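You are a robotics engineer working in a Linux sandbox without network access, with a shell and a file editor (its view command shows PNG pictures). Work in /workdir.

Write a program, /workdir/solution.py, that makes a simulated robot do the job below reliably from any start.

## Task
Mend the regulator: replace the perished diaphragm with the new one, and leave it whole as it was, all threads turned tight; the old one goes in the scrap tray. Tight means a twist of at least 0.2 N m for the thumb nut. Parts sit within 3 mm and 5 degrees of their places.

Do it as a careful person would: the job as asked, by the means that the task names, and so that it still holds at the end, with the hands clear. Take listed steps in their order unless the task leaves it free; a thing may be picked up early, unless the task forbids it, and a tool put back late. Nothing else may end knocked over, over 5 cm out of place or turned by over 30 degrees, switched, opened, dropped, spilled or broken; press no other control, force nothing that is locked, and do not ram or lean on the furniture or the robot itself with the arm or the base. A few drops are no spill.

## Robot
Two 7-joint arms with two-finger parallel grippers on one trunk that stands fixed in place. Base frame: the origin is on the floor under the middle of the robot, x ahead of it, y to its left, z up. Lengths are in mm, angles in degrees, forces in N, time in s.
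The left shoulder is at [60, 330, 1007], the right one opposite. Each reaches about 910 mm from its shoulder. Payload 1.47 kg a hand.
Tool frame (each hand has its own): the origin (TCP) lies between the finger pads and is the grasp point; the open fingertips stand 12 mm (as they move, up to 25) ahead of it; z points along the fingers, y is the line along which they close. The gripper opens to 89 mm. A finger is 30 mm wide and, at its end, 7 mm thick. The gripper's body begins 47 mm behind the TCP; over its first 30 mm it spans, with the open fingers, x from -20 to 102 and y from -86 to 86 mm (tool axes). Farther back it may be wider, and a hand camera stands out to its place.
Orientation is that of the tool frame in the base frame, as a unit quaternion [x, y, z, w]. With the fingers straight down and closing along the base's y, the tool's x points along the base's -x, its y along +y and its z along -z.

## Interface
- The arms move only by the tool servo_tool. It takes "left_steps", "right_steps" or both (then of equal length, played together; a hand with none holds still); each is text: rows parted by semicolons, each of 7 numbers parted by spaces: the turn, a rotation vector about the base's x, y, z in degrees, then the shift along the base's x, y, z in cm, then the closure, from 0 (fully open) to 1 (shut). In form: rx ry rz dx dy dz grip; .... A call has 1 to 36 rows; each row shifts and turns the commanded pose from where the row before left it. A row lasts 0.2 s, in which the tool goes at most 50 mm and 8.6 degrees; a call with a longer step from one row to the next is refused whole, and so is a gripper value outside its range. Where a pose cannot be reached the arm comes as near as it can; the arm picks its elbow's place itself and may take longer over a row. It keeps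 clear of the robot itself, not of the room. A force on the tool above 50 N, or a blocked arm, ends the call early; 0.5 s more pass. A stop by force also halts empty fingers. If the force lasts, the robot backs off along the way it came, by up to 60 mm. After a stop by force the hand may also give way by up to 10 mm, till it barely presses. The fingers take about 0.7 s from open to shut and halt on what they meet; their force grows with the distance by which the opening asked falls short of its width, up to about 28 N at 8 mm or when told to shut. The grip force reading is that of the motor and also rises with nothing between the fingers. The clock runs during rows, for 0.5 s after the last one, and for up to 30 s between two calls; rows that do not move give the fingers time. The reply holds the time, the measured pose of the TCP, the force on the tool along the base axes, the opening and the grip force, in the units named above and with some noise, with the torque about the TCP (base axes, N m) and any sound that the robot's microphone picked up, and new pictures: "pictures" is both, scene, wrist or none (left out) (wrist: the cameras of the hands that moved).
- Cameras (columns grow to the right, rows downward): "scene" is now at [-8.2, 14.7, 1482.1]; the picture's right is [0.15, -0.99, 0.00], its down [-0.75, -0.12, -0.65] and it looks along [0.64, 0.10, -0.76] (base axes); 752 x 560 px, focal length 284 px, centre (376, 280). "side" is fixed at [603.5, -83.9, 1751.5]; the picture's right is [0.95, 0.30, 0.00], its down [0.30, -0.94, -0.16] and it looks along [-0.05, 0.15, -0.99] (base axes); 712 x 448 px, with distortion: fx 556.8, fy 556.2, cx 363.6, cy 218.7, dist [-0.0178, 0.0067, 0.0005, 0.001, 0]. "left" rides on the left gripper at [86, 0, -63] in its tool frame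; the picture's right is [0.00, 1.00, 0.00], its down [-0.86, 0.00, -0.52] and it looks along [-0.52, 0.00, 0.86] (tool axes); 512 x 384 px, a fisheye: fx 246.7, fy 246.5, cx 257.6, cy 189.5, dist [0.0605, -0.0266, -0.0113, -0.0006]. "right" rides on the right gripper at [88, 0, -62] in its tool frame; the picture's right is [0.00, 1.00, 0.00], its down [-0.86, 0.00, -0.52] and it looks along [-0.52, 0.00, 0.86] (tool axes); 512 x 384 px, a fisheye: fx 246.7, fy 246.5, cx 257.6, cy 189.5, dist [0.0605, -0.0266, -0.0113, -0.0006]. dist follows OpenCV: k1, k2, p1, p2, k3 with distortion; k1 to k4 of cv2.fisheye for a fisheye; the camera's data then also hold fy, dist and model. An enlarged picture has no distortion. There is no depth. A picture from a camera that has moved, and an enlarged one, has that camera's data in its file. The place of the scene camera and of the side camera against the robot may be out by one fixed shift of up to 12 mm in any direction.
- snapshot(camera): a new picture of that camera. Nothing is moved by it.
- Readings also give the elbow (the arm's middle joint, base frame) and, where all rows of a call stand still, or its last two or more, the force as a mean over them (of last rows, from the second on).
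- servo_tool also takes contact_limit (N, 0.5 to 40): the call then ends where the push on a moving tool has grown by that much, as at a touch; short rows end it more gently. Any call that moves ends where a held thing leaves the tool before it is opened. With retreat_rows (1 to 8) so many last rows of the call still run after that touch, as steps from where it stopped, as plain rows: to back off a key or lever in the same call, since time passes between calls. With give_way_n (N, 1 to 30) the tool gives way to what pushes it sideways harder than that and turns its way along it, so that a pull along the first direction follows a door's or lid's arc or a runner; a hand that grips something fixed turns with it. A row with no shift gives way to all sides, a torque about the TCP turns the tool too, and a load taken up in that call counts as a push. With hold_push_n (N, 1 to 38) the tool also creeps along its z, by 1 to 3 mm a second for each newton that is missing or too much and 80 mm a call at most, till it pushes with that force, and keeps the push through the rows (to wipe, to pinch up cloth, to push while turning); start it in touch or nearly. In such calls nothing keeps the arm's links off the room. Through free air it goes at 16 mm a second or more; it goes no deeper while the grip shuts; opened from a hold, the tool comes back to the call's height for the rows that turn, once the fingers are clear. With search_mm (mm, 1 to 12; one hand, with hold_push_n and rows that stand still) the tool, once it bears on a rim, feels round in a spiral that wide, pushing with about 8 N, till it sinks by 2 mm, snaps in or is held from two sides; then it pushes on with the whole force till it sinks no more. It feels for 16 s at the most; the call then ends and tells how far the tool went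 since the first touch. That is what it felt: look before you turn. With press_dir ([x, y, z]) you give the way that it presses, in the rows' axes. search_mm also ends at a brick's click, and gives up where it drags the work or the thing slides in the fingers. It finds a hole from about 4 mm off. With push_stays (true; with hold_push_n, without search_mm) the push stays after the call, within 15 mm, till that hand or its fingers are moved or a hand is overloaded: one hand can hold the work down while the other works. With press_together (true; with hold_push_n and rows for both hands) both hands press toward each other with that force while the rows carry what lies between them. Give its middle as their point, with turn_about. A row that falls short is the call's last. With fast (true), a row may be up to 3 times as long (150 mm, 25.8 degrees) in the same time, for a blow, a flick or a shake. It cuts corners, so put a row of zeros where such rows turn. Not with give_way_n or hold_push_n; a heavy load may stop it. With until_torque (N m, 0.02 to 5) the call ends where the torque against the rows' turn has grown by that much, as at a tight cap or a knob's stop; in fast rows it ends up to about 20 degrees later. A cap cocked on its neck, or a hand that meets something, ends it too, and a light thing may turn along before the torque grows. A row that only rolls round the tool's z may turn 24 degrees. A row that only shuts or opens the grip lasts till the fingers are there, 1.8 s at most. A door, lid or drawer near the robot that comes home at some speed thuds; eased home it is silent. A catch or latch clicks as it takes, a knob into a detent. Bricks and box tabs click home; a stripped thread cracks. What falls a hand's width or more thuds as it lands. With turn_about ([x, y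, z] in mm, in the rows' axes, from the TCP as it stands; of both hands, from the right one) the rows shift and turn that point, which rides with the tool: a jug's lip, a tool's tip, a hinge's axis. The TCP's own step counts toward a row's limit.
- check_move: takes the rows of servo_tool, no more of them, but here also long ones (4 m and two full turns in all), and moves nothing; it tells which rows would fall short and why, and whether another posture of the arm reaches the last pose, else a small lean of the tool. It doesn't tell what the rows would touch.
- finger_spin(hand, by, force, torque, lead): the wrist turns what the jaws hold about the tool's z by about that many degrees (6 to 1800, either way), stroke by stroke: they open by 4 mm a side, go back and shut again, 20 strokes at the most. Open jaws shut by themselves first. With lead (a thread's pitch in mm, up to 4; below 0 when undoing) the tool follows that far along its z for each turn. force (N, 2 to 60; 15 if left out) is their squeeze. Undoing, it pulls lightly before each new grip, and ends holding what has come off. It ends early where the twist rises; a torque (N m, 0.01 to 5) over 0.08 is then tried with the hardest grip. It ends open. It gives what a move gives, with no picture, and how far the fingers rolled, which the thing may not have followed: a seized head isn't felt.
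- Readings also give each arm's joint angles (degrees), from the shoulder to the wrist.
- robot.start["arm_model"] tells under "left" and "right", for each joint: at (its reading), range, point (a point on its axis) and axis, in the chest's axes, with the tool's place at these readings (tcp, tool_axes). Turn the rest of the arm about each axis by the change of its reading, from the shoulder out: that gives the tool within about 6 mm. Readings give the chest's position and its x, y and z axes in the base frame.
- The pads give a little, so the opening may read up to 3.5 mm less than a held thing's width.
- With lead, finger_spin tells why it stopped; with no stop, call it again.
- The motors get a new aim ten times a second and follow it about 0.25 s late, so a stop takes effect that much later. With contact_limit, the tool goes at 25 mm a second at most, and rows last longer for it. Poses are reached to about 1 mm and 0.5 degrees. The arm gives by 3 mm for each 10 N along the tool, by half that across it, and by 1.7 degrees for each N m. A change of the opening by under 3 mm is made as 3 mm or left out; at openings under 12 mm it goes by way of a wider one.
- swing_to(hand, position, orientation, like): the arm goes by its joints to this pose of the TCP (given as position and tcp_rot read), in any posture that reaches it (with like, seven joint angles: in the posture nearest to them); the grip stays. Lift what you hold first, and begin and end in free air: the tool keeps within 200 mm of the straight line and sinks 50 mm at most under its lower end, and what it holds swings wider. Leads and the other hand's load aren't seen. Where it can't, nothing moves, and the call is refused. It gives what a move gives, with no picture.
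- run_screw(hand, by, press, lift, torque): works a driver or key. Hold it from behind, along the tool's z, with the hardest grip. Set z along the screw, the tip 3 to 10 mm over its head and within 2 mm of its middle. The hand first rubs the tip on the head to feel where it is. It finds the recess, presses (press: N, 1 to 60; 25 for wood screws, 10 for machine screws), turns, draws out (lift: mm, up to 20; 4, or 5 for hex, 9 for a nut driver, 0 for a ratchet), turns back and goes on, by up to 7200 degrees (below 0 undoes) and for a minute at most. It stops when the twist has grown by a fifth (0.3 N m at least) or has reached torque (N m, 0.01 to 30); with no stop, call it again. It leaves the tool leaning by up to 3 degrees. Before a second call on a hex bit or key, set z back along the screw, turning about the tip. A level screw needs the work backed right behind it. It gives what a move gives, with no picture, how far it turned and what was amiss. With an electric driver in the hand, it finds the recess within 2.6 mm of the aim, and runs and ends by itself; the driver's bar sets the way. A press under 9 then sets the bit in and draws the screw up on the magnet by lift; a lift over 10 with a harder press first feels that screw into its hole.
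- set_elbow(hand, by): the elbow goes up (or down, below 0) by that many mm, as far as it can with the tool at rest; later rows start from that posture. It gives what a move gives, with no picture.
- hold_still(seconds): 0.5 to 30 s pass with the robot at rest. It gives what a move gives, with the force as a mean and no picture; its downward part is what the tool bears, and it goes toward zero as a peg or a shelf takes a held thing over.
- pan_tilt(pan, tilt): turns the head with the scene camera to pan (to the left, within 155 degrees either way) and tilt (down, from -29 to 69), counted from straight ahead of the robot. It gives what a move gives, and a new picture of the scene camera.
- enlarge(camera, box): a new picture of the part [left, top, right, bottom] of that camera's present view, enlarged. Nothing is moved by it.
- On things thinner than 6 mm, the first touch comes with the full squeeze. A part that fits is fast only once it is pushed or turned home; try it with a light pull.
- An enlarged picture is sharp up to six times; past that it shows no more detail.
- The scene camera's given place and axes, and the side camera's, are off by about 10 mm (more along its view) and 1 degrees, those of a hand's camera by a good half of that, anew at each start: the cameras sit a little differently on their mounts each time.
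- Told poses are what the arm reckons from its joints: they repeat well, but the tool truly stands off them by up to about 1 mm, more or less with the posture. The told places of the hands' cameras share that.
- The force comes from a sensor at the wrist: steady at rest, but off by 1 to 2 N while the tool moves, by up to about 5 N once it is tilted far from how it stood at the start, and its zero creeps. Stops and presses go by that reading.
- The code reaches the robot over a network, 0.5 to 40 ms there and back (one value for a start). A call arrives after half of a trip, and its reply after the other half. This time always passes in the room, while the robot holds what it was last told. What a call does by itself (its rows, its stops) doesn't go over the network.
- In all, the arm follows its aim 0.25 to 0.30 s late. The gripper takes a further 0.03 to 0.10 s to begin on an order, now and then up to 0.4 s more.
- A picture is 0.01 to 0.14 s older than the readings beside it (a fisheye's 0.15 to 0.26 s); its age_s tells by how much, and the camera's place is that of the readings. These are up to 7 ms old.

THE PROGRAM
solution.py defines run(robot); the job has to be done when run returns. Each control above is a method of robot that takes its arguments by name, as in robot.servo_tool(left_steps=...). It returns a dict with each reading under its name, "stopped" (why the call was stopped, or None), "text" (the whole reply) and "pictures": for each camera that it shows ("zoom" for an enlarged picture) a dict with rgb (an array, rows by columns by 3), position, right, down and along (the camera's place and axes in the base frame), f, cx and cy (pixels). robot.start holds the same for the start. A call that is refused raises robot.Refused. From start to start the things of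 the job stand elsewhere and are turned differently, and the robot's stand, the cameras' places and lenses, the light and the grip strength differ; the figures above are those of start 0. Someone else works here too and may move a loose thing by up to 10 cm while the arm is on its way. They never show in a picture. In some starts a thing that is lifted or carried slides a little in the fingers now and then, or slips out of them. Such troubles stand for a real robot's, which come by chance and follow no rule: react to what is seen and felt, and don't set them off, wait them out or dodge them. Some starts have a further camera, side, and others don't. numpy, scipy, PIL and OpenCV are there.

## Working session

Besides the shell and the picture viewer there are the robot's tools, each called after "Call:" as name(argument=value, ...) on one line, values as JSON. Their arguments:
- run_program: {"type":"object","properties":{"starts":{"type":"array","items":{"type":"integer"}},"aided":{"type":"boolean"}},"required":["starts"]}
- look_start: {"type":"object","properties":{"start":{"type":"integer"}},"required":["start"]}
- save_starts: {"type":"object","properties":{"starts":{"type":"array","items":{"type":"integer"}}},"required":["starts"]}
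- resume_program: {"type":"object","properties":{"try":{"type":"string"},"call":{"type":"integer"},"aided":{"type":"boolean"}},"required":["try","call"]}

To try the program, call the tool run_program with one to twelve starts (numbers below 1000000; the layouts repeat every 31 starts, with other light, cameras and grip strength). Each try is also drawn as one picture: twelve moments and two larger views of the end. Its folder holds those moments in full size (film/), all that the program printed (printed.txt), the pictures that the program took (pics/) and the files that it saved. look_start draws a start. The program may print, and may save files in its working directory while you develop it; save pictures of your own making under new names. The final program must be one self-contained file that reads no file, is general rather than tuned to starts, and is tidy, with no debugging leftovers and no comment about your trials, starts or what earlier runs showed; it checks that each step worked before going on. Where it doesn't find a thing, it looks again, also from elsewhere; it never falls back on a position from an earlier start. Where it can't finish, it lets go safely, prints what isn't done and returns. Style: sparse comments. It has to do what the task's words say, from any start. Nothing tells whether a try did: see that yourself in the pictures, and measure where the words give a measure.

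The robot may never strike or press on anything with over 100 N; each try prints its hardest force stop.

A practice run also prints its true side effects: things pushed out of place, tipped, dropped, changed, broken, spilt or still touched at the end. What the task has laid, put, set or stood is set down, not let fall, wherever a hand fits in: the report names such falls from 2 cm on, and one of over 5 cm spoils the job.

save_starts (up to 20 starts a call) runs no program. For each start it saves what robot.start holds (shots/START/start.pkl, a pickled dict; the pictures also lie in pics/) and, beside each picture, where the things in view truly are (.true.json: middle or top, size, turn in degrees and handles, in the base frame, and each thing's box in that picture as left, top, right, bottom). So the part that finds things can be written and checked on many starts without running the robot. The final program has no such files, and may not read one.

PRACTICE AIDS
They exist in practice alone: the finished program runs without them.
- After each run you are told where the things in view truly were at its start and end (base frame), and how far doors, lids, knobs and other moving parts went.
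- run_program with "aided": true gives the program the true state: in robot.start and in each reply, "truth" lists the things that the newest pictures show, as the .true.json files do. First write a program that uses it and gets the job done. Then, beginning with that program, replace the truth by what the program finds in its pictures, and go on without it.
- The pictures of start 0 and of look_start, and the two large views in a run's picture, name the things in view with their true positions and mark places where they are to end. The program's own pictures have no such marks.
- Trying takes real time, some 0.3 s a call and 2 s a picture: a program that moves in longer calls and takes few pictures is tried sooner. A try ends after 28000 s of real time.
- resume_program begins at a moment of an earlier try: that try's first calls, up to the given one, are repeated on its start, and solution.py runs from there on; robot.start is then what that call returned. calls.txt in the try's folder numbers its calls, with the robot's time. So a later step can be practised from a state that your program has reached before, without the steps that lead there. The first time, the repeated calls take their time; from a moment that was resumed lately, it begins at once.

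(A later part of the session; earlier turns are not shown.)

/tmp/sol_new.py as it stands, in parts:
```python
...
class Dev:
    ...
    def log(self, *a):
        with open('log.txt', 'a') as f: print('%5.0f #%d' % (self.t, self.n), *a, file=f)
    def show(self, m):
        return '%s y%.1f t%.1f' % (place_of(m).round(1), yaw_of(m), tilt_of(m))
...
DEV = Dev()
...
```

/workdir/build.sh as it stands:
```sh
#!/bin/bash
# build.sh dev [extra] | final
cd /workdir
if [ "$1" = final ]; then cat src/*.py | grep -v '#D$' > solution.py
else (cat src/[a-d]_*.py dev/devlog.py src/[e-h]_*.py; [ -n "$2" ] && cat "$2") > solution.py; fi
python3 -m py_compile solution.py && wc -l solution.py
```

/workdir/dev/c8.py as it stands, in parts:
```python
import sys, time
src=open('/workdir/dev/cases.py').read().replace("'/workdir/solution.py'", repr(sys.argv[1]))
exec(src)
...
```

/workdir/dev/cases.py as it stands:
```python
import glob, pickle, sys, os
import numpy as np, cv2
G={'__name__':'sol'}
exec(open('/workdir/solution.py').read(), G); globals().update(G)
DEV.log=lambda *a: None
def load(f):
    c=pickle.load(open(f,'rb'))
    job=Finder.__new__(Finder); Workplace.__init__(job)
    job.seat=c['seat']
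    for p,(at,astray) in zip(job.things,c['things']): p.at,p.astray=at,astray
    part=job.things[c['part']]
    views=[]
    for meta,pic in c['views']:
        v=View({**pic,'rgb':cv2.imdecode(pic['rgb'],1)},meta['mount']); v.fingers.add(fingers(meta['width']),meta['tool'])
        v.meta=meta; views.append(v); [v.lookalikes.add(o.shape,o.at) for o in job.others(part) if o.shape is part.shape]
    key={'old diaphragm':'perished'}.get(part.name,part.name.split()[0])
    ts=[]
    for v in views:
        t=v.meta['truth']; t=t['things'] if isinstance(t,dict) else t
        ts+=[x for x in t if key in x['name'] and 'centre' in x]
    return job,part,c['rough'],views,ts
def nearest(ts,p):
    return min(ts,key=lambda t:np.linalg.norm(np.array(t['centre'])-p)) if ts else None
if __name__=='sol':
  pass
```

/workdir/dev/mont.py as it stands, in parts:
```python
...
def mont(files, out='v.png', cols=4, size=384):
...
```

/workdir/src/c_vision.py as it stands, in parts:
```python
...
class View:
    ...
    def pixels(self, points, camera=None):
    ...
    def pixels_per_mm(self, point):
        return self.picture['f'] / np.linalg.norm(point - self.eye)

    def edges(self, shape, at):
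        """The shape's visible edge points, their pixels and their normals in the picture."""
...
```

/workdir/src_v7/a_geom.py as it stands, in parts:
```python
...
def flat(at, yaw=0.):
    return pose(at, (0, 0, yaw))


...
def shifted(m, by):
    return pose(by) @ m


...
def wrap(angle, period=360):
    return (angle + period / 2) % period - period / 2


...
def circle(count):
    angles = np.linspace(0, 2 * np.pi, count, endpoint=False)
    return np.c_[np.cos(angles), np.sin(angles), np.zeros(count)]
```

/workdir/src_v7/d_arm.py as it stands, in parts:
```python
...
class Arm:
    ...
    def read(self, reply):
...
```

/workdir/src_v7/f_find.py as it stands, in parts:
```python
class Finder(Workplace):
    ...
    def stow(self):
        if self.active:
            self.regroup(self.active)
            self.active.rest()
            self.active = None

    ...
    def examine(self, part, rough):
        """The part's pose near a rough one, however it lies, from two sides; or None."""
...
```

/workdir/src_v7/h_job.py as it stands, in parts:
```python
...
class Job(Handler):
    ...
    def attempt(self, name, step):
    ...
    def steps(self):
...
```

View /workdir/v.png

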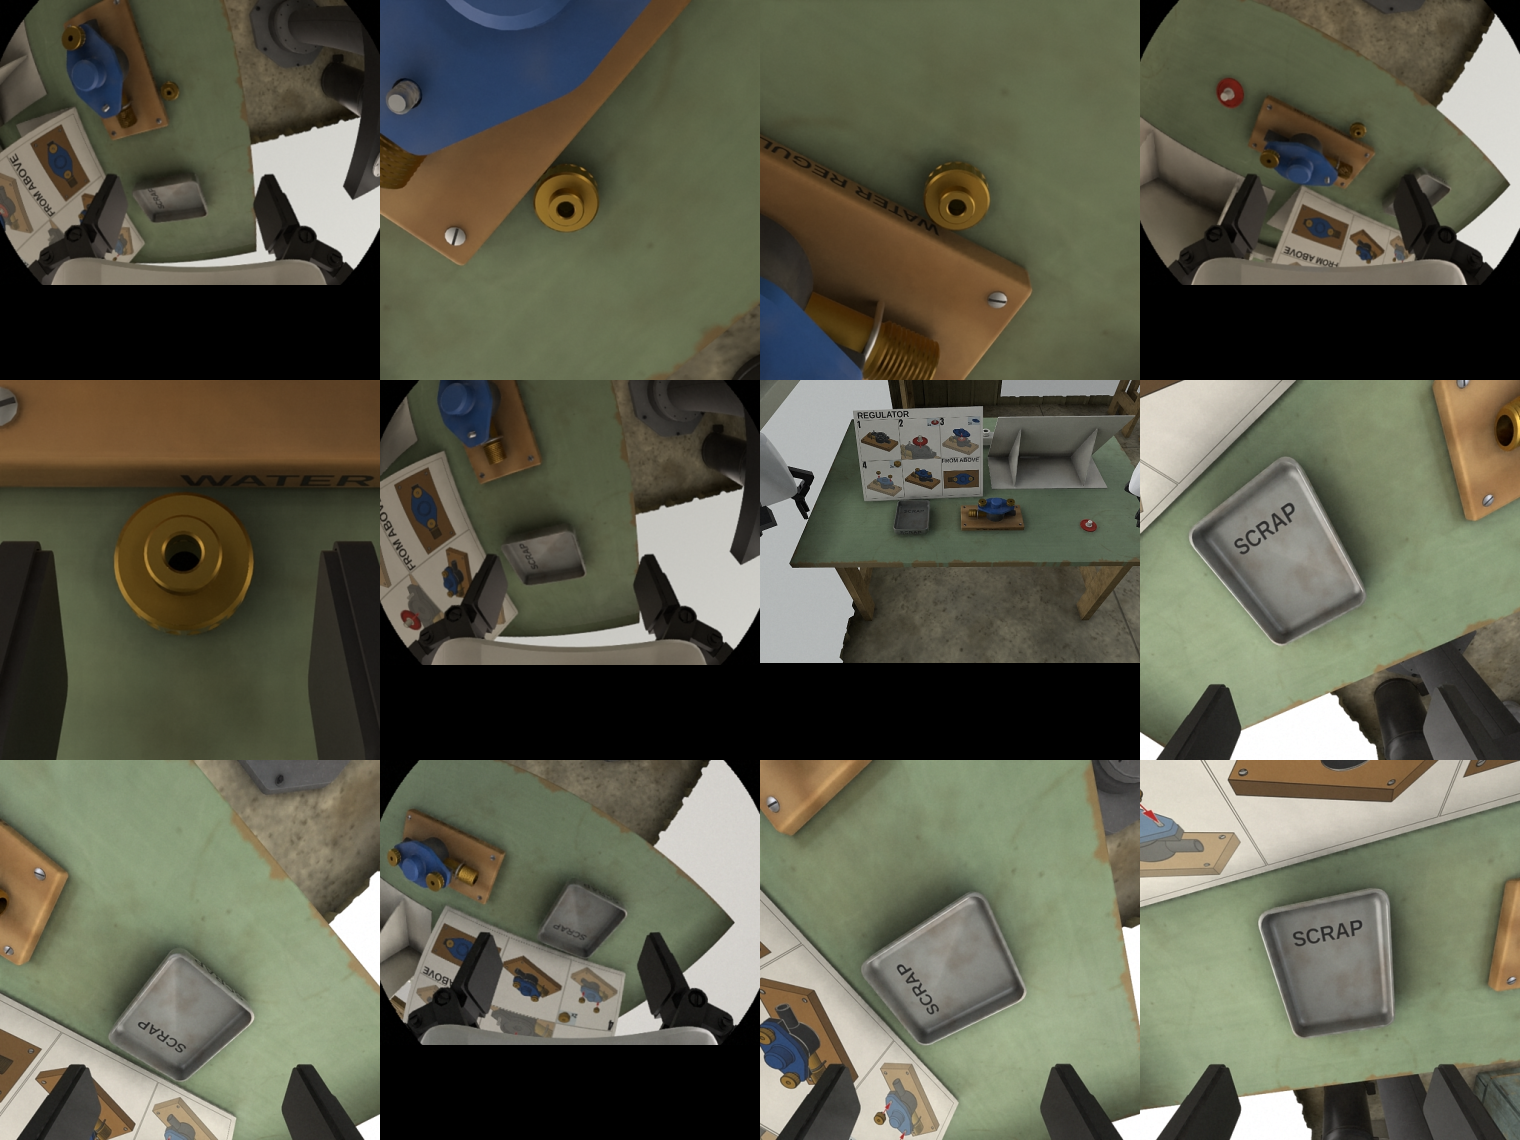

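```bash
cd /workdir; cat dev/s1.py; python3 dev/s1.py 2>&1 | tail -80; cat > dev/p4.py <<'E'
def run(robot):
    robot = DEV.wrap(robot)
    job = Job(robot)
    for name, step in job.steps()[:2]:
        DEV.log('==', name); job.attempt(name, step)
    for k in range(3):
        job.examine(job.tray, shifted(job.tray.at, (10 * k - 10, 8 - 8 * k, 0)))
    job.stow()
E
./build.sh dev dev/p4.py
```

```text
import glob,re,pickle,numpy as np
np.set_printoptions(suppress=True,precision=0)
for r in sorted(glob.glob('runs/01[6-9]_*')+glob.glob('runs/0[2-9]*')):
    try: L=open(r+'/log.txt').read().split('\n')
    except: continue
    for i,l in enumerate(L):
        if 'TROUBLE' in l and ('slipped' in l or 'no longer between' in l):
            n=int(re.search(r'#(\d+)',l).group(1))
            try: s=pickle.load(open(r+'/state_%03d.pkl'%n,'rb'))
            except: continue
            if s.get('active') is None: continue
            at=s['arms'][s['active']]['at'][:3,3]-s['seat'][:3,3]
            for m in L[i+1:]:
                g=re.search(r'examine (.*) \[(.*?)\] y\S+ t(\S+) (\S+)',m)
                if g and float(g.group(4))>0.55:
                    print(r[5:],n,g.group(1),'hand',at,'->',np.array(g.group(2).split(),float)-s['seat'][:3,3],'tilt',g.group(3)); break
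018_start2 92 thumb nut hand [ 1. 43. 43.] -> [-29.  27.  18.] tilt 75.8
018_start2 532 new diaphragm hand [81. 11. -9.] -> [ 89.   4. -55.] tilt 179.6
018_start2 646 new diaphragm hand [-100. -255.  116.] -> [-132. -332.  -55.] tilt 178.9
018_start6 188 thumb nut hand [-108.   79.  115.] -> [-116.   81.  -60.] tilt 2.3
018_start6 308 new diaphragm hand [-90. 158.  16.] -> [ 89. 145. -40.] tilt 138.3
020_start6 209 cover hand [ -92. -101.   70.] -> [-107. -114.  -61.] tilt 0.2
020_start6 223 cover hand [-107. -114.   -5.] -> [-107. -114.  -60.] tilt 0.3
020_start6 239 cover hand [-76. -80.  70.] -> [ -99. -109.  -60.] tilt 0.1
021_start5 227 thumb nut hand [ 2. 44. 42.] -> [ 81. 168. -48.] tilt 87.2
024_start0 154 cover hand [-73.  94.  71.] -> [-91.  61. -49.] tilt 19.5
024_start37 87 thumb nut hand [-0. 44. 70.] -> [ 74. 219. -48.] tilt 89.7
025_start0 139 thumb nut hand [-105.  -31.    3.] -> [-104.  -29.  -60.] tilt 2.1
025_start0 207 cover hand [-72.  97.  71.] -> [-98. 129. -60.] tilt 0.3
025_start0 247 thumb nut hand [-67.  44.  71.] -> [-71.  65. -44.] tilt 179.1
025_start0 308 thumb nut hand [-91. 167.  -8.] -> [-84. 128. -55.] tilt 44.8
025_start0 343 thumb nut hand [-99. 200. -12.] -> [-100.  200.  -60.] tilt 1.8
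025_start0 403 thumb nut hand [-105.  -30.  -12.] -> [-104.  -30.  -60.] tilt 0.6
025_start32 269 thumb nut hand [-104.  -45.  -12.] -> [-105.  -44.  -60.] tilt 1.1
025_start34 221 thumb nut hand [-56.  43.  71.] -> [-71.  53. -45.] tilt 176.8
025_start34 238 thumb nut hand [-81.  56. 109.] -> [-69. 136. -65.] tilt 1.5
025_start34 262 thumb nut hand [-0. 44. 44.] -> [ 2. 45.  5.] tilt 5.9
025_start34 523 thumb nut hand [-93. 159. -13.] -> [-92. 158. -41.] tilt 162.1
025_start35 139 thumb nut hand [  -1. -128.   70.] -> [  49. -165.  -60.] tilt 0.6
025_start35 205 cover hand [-103.  -65.   -4.] -> [-103.  -65.  -60.] tilt 0.3
025_start35 221 cover hand [-56. -35.  70.] -> [-86. -60. -60.] tilt 0.1
025_start35 247 cover hand [-70. -81.  70.] -> [ -87. -112.  -60.] tilt 0.1
025_start35 328 thumb nut hand [  50. -165.  -12.] -> [  49. -164.  -60.] tilt 3.0
025_start36 196 cover hand [-105.  140.   -4.] -> [-106.  140.  -60.] tilt 0.1
025_start39 232 thumb nut hand [-77.  43.  70.] -> [-77.  -6. -66.] tilt 1.4
025_start39 304 thumb nut hand [-114.   24.   97.] -> [-157.  -44.  -56.] tilt 45.5
026_start39 276 thumb nut hand [-24. -68.  70.] -> [ -63. -193.  -45.] tilt 178.2
026_start39 297 thumb nut hand [ -64. -201.   66.] -> [ -77. -187.  -46.] tilt 178.1
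026_start39 314 thumb nut hand [ -78. -195.   -9.] -> [ -80. -185.  -46.] tilt 177.6
026_start39 353 thumb nut hand [ -85. -146.  -10.] -> [ -85. -154.  -60.] tilt 0.1
026_start43 93 thumb nut hand [ 1. 45. 70.] -> [-1. 45. 14.] tilt 1.2
026_start46 131 thumb nut hand [  1. -42.  70.] -> [  0. -45.  14.] tilt 5.6
026_start46 163 cover hand [-109.  -50.   10.] -> [-105.  -50.  -60.] tilt 0.1
026_start46 247 thumb nut hand [-106.   44.  -11.] -> [-106.   41.  -56.] tilt 44.9
026_start46 283 thumb nut hand [-57.  77.  70.] -> [-144.  123.  -45.] tilt 178.3
026_start46 324 thumb nut hand [-97. 170. 115.] -> [-109.   37.  -60.] tilt 0.7
026_start65 221 thumb nut hand [-81.  45.  70.] -> [-129.   37.  -55.] tilt 42.7
026_start65 296 thumb nut hand [ -5. -43.  70.] -> [ -73. -147.  -45.] tilt 177.7
029_start44 98 thumb nut hand [-105.   45.    3.] -> [-106.   45.  -60.] tilt 2.9
029_start44 210 thumb nut hand [-100.  -85.   79.] -> [-69. -82. -60.] tilt 2.3
029_start44 227 thumb nut hand [-85. -11.  32.] -> [-82. -14. -48.] tilt 88.9
029_start44 321 thumb nut hand [-110.   49.   54.] -> [-116.   38.  -48.] tilt 88.9
029_start44 357 thumb nut hand [-105.  100.  119.] -> [-72. 109. -60.] tilt 1.1
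029_start44 404 thumb nut hand [-110.   29.  -12.] -> [-115.   27.  -60.] tilt 1.1
030_start31 129 thumb nut hand [-67.  76. 114.] -> [-80.   2. -54.] tilt 45.7
030_start31 166 thumb nut hand [-72.  97. 124.] -> [-70. 125. -58.] tilt 1.3
030_start31 228 thumb nut hand [-66. 170. 130.] -> [-41. 209. -46.] tilt 90.5
030_start31 357 thumb nut hand [-95. -69.  69.] -> [-87. -65. -44.] tilt 178.5
030_start31 454 thumb nut hand [-76. 103.  78.] -> [-58. 109. -49.] tilt 70.9
030_start31 471 thumb nut hand [-65. 100.  65.] -> [-68. 107. -44.] tilt 101.8
031_start31 129 thumb nut hand [-100.  147.   21.] -> [-124.  104.  -45.] tilt 178.8
031_start31 227 thumb nut hand [-110.    4.  110.] -> [-95.  -7. -48.] tilt 90.2
031_start31 309 thumb nut hand [ -67. -106.  115.] -> [ -29. -117.  -45.] tilt 177.0
032_start62 155 cover hand [-0.  1. 55.] -> [-0.  0. -0.] tilt 0.3
032_start62 206 new diaphragm hand [-19. -71.  69.] -> [ -32. -116.  -60.] tilt 0.2
032_start68 158 cover hand [ 1.  0. 55.] -> [1. 0. 8.] tilt 179.5
032_start71 231 thumb nut hand [-26.  50.  70.] -> [-67.   9. -45.] tilt 179.0
034_start3 96 thumb nut hand [-110.   40.   30.] -> [-103.   70.  -45.] tilt 178.6
034_start3 114 thumb nut hand [-103.   83.  115.] -> [-72.  79. -60.] tilt 0.4
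034_start3 162 thumb nut hand [-105.  -35.    3.] -> [-83. -63. -45.] tilt 177.3
034_start3 329 cover hand [-73. -73.  70.] -> [-87. -86. -60.] tilt 0.2
034_start63 235 cover hand [-103.   74.   -8.] -> [-111.   82.  -31.] tilt 137.1
036_start75 186 new diaphragm hand [ -10. -128.   70.] -> [ -14. -168.  -60.] tilt 0.2
1572 solution.py
```

Call:
run_program(starts=[23,20,18,64], aided=true)

```text
start 23: the program ran to its end; ended at 153 s after 79 calls; force stops 0; side effects: none; picture: runs/038_start23/film.png
truly, at the start (base frame, mm): new diaphragm middle [623.0, -422.0, 751.0], turned -98.0 degrees; regulator cover middle [655.0, -120.0, 814.0], turned -90.0 degrees; thumb nut middle [655.0, -76.0, 816.0], turned -90.0 degrees; thumb nut middle [655.0, -164.0, 816.0], turned -90.0 degrees; scrap top [655.0, 150.0, 744.0], turned -90.0 degrees
truly, at the end (base frame, mm): new diaphragm middle [623.0, -422.0, 751.0], turned -98.0 degrees; regulator cover middle [655.0, -120.0, 814.0], turned -90.0 degrees; thumb nut middle [655.0, -76.0, 816.0], turned -90.0 degrees; thumb nut middle [655.0, -164.0, 816.0], turned -90.0 degrees; scrap top [655.0, 150.0, 744.0], turned -90.0 degrees

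start 20: the program ran to its end; ended at 151 s after 75 calls; force stops 0; side effects: none; picture: runs/038_start20/film.png
truly, at the start (base frame, mm): new diaphragm middle [643.0, -291.0, 751.0], turned 23.0 degrees; regulator cover middle [655.0, -120.0, 814.0], turned -90.0 degrees; thumb nut middle [655.0, -76.0, 816.0], turned -90.0 degrees; thumb nut middle [655.0, -164.0, 816.0], turned -90.0 degrees; scrap top [655.0, 150.0, 744.0], turned -90.0 degrees
truly, at the end (base frame, mm): new diaphragm middle [643.0, -291.0, 751.0], turned 23.0 degrees; regulator cover middle [655.0, -120.0, 814.0], turned -90.0 degrees; thumb nut middle [655.0, -76.0, 816.0], turned -90.0 degrees; thumb nut middle [655.0, -164.0, 816.0], turned -90.0 degrees; scrap top [655.0, 150.0, 744.0], turned -90.0 degrees

start 18: the program ran to its end; ended at 145 s after 75 calls; force stops 0; side effects: none; picture: runs/038_start18/film.png
truly, at the start (base frame, mm): new diaphragm middle [581.0, -132.0, 751.0], turned -134.0 degrees; regulator cover middle [655.0, 80.0, 814.0], turned -90.0 degrees; thumb nut middle [655.0, 124.0, 816.0], turned -90.0 degrees; thumb nut middle [655.0, 36.0, 816.0], turned -90.0 degrees; scrap top [655.0, 350.0, 744.0], turned -90.0 degrees; scrap tray middle [655.0, 350.0, 754.0], turned -90.0 degrees
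truly, at the end (base frame, mm): new diaphragm middle [581.0, -132.0, 751.0], turned -134.0 degrees; regulator cover middle [655.0, 80.0, 814.0], turned -90.0 degrees; thumb nut middle [655.0, 124.0, 816.0], turned -90.0 degrees; thumb nut middle [655.0, 36.0, 816.0], turned -90.0 degrees; scrap top [655.0, 350.0, 744.0], turned -90.0 degrees

start 64: the program ran to its end; ended at 171 s after 86 calls; force stops 0; side effects: none; picture: runs/038_start64/film.png
truly, at the start (base frame, mm): new diaphragm middle [744.0, -109.0, 751.0], turned -40.0 degrees; regulator cover middle [655.0, -120.0, 814.0], turned -90.0 degrees; thumb nut middle [655.0, -76.0, 816.0], turned -90.0 degrees; thumb nut middle [655.0, -164.0, 816.0], turned -90.0 degrees; scrap top [655.0, 150.0, 744.0], turned -90.0 degrees; scrap tray middle [655.0, 150.0, 754.0], turned -90.0 degrees; milk bar leaflet middle [896.0, -335.0, 873.0], turned 90.0 degrees
truly, at the end (base frame, mm): new diaphragm middle [744.0, -109.0, 751.0], turned -40.0 degrees; regulator cover middle [655.0, -120.0, 814.0], turned -90.0 degrees; thumb nut middle [655.0, -76.0, 816.0], turned -90.0 degrees; thumb nut middle [655.0, -164.0, 816.0], turned -90.0 degrees; scrap top [655.0, 150.0, 744.0], turned -90.0 degrees
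```

```bash
cd /workdir; grep -h "examine scrap" runs/038_*/log.txt | cut -c1-130; cat > /tmp/d6.py <<'E'
exec(open('/workdir/dev/cases.py').read())
sys.path.insert(0,'dev'); from mont import mont
ims=[]
for f in sys.argv[1:]:
    job,part,rough,views,ts=load('runs/'+f+'.pkl')
    t=[x for x in ts if 'tray' in x['name']] or ts
    c=job.seat[:3,3]+[0,270,-60]
    at=flat(c,0)
    print(f,'rough',DEV.show(rough),'true',c)
    for v in views:
        k=2; im=cv2.resize(v.rgb[...,::-1].copy(),None,fx=k,fy=k,interpolation=cv2.INTER_CUBIC)
        _,px,_=v.edges(part.all_round,at)
        for p in px: cv2.circle(im,tuple(((p+.5)*k).astype(int)),2,(0,0,255),-1)
        cc=(v.pixels(c+[0,0,15])*k).astype(int); h=int(100*k*v.pixels_per_mm(c))
        ims.append(im[max(cc[1]-h,0):cc[1]+h,max(cc[0]-h,0):cc[0]+h])
mont(ims,cols=2,size=620)
E
python3 /tmp/d6.py 038_start23/case_044 038_start64/case_044
```

```text
   84 #46   examine scrap tray [652.7 349.3 739.2] y0.1 t0.0 0.53 | err [-2.3 -0.7 -0.8] true yaw -90.0 tilt 0
  121 #64   examine scrap tray [655.1 347.2 738.6] y0.3 t0.0 0.54 | err [ 0.1 -2.8 -1.4] true yaw -90.0 tilt 0
  129 #68   examine scrap tray [655.9 349.8 738.7] y0.0 t0.0 0.69 | err [ 0.9 -0.2 -1.3] true yaw -90.0 tilt 0
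  138 #72   examine scrap tray [654.8 348.3 737.3] y0.1 t0.0 0.45 | err [-0.2 -1.7 -2.7] true yaw -90.0 tilt 0
   88 #46   examine scrap tray [655.5 150.  739.6] y-0.3 t0.0 0.91 | err [ 0.5  0.  -0.4] true yaw -90.0 tilt 0
  127 #64   examine scrap tray [655.4 150.  739. ] y-0.0 t0.0 0.74 | err [ 0.4 -0.  -1. ] true yaw -90.0 tilt 0
  136 #68   examine scrap tray [655.8 150.6 739.3] y-0.3 t0.0 0.69 | err [ 0.8  0.6 -0.7] true yaw -90.0 tilt 0
  144 #72   examine scrap tray [655.4 150.  739.6] y-0.2 t0.0 0.77 | err [ 0.4 -0.  -0.4] true yaw -90.0 tilt 0
   82 #44   examine scrap tray [628.  148.5 739.7] y-0.3 t0.0 0.29 | err [-27.   -1.5  -0.3] true yaw -90.0 tilt 0
   92 #50   examine scrap tray [653.1 149.3 739.6] y-0.5 t0.0 0.64 | err [-1.9 -0.7 -0.4] true yaw -90.0 tilt 0
  129 #68   examine scrap tray [653.3 149.4 738.7] y-0.5 t0.0 0.62 | err [-1.7 -0.6 -1.3] true yaw -90.0 tilt 0
  137 #72   examine scrap tray [653.7 150.6 740.8] y-0.3 t0.0 0.83 | err [-1.3  0.6  0.8] true yaw -90.0 tilt 0
  145 #76   examine scrap tray [653.1 149.6 739.1] y-0.5 t0.0 0.56 | err [-1.9 -0.4 -0.9] true yaw -90.0 tilt 0
   86 #44   examine scrap tray [650.8 149.8 734.9] y0.2 t0.0 0.46 | err [-4.2 -0.2 -5.1] true yaw -90.0 tilt 0
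  146 #75   examine scrap tray [655.8 147.7 739. ] y0.2 t0.0 0.72 | err [ 0.8 -2.3 -1. ] true yaw -90.0 tilt 0
  155 #79   examine scrap tray [655.6 149.6 739.5] y0.2 t0.0 0.87 | err [ 0.6 -0.4 -0.5] true yaw -90.0 tilt 0
  162 #83   examine scrap tray [655.5 147.2 739.2] y0.2 t0.0 0.67 | err [ 0.5 -2.8 -0.8] true yaw -90.0 tilt 0
038_start23/case_044 rough [605.7 126.7 740.1] y93.7 t0.0 true [654.79848538 149.74904454 740.1       ]
038_start64/case_044 rough [608.1 142.7 739.9] y87.6 t0.0 true [655.67843733 149.88146237 739.9       ]
```

View /workdir/v.png

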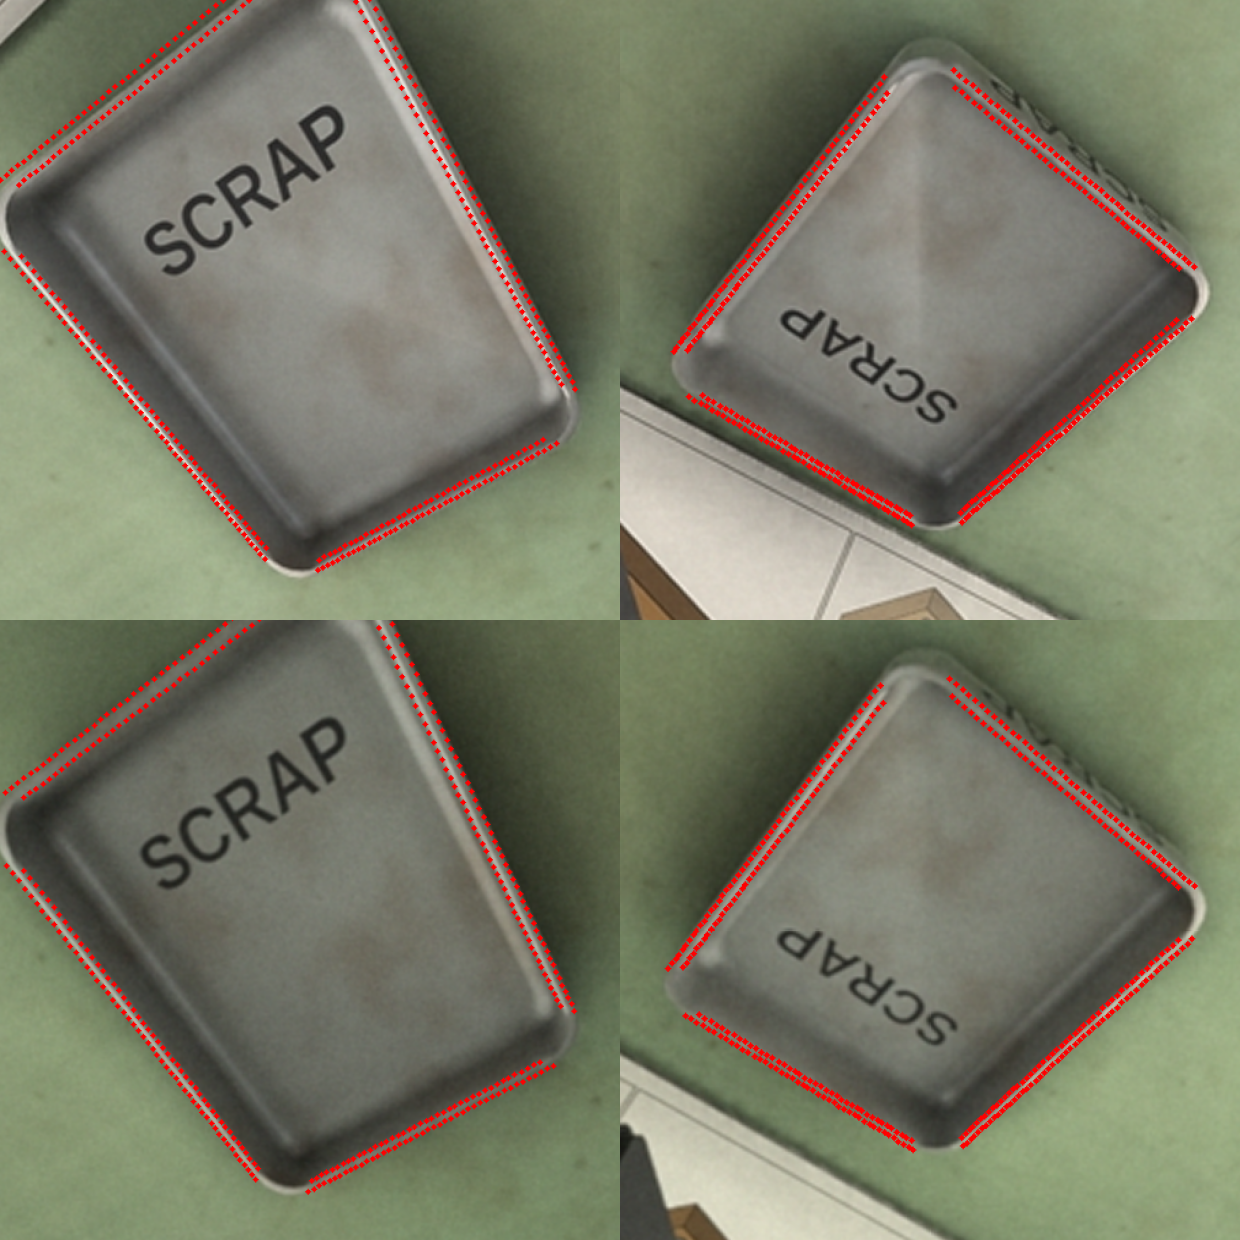

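```bash
cd /workdir && cp final_v1.py solution.py && md5sum solution.py final_v1.py && wc -l src/*.py && cat build.sh && ls dev && ls
```

```text
9cb2f5f62683b3f4615e9652dffd0f27  solution.py
9cb2f5f62683b3f4615e9652dffd0f27  final_v1.py
   92 src/a_geom.py
  153 src/b_shapes.py
  287 src/c_vision.py
  197 src/d_arm.py
  183 src/e_plan.py
  212 src/f_find.py
  179 src/g_hand.py
  179 src/h_job.py
 1482 total
#!/bin/bash
# build.sh dev [extra] | final
cd /workdir
if [ "$1" = final ]; then cat src/*.py | grep -v '#D$' > solution.py
else (cat src/[a-d]_*.py dev/devlog.py src/[e-h]_*.py; [ -n "$2" ] && cat "$2") > solution.py; fi
python3 -m py_compile solution.py && wc -l solution.py
base.py
c1.py
c2.py
c3.py
c4.py
c5.py
c6.py
c7.py
c8.py
cam.py
cases.py
devlog.py
e1.py
e10.py
e11.py
e12.py
e2.py
e3.py
e4.py
e5.py
e6.py
e7.py
e8.py
e9.py
fix0.npy
fk.py
fs.py
g1.py
h1.py
ih.py
lay.py
lg
m14.pkl
mont.py
mount0.npy
o1.py
o10.py
o11.py
o12.py
o13.py
o2.py
o3.py
o4.py
o5.py
o6.py
o7.py
o8.py
o9.py
off.py
p1.py
p2.py
p3.py
p4.py
r1.py
s1.py
t1.py
tools_sheet.py
__pycache__
build.sh
dev
final_v1.py
pics
runs
sheet.png
shots
solution.py
src
src_v1
src_v2
src_v3
src_v4
src_v5
src_v6
src_v7
start0
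v.png
v1.png
v2.png
```

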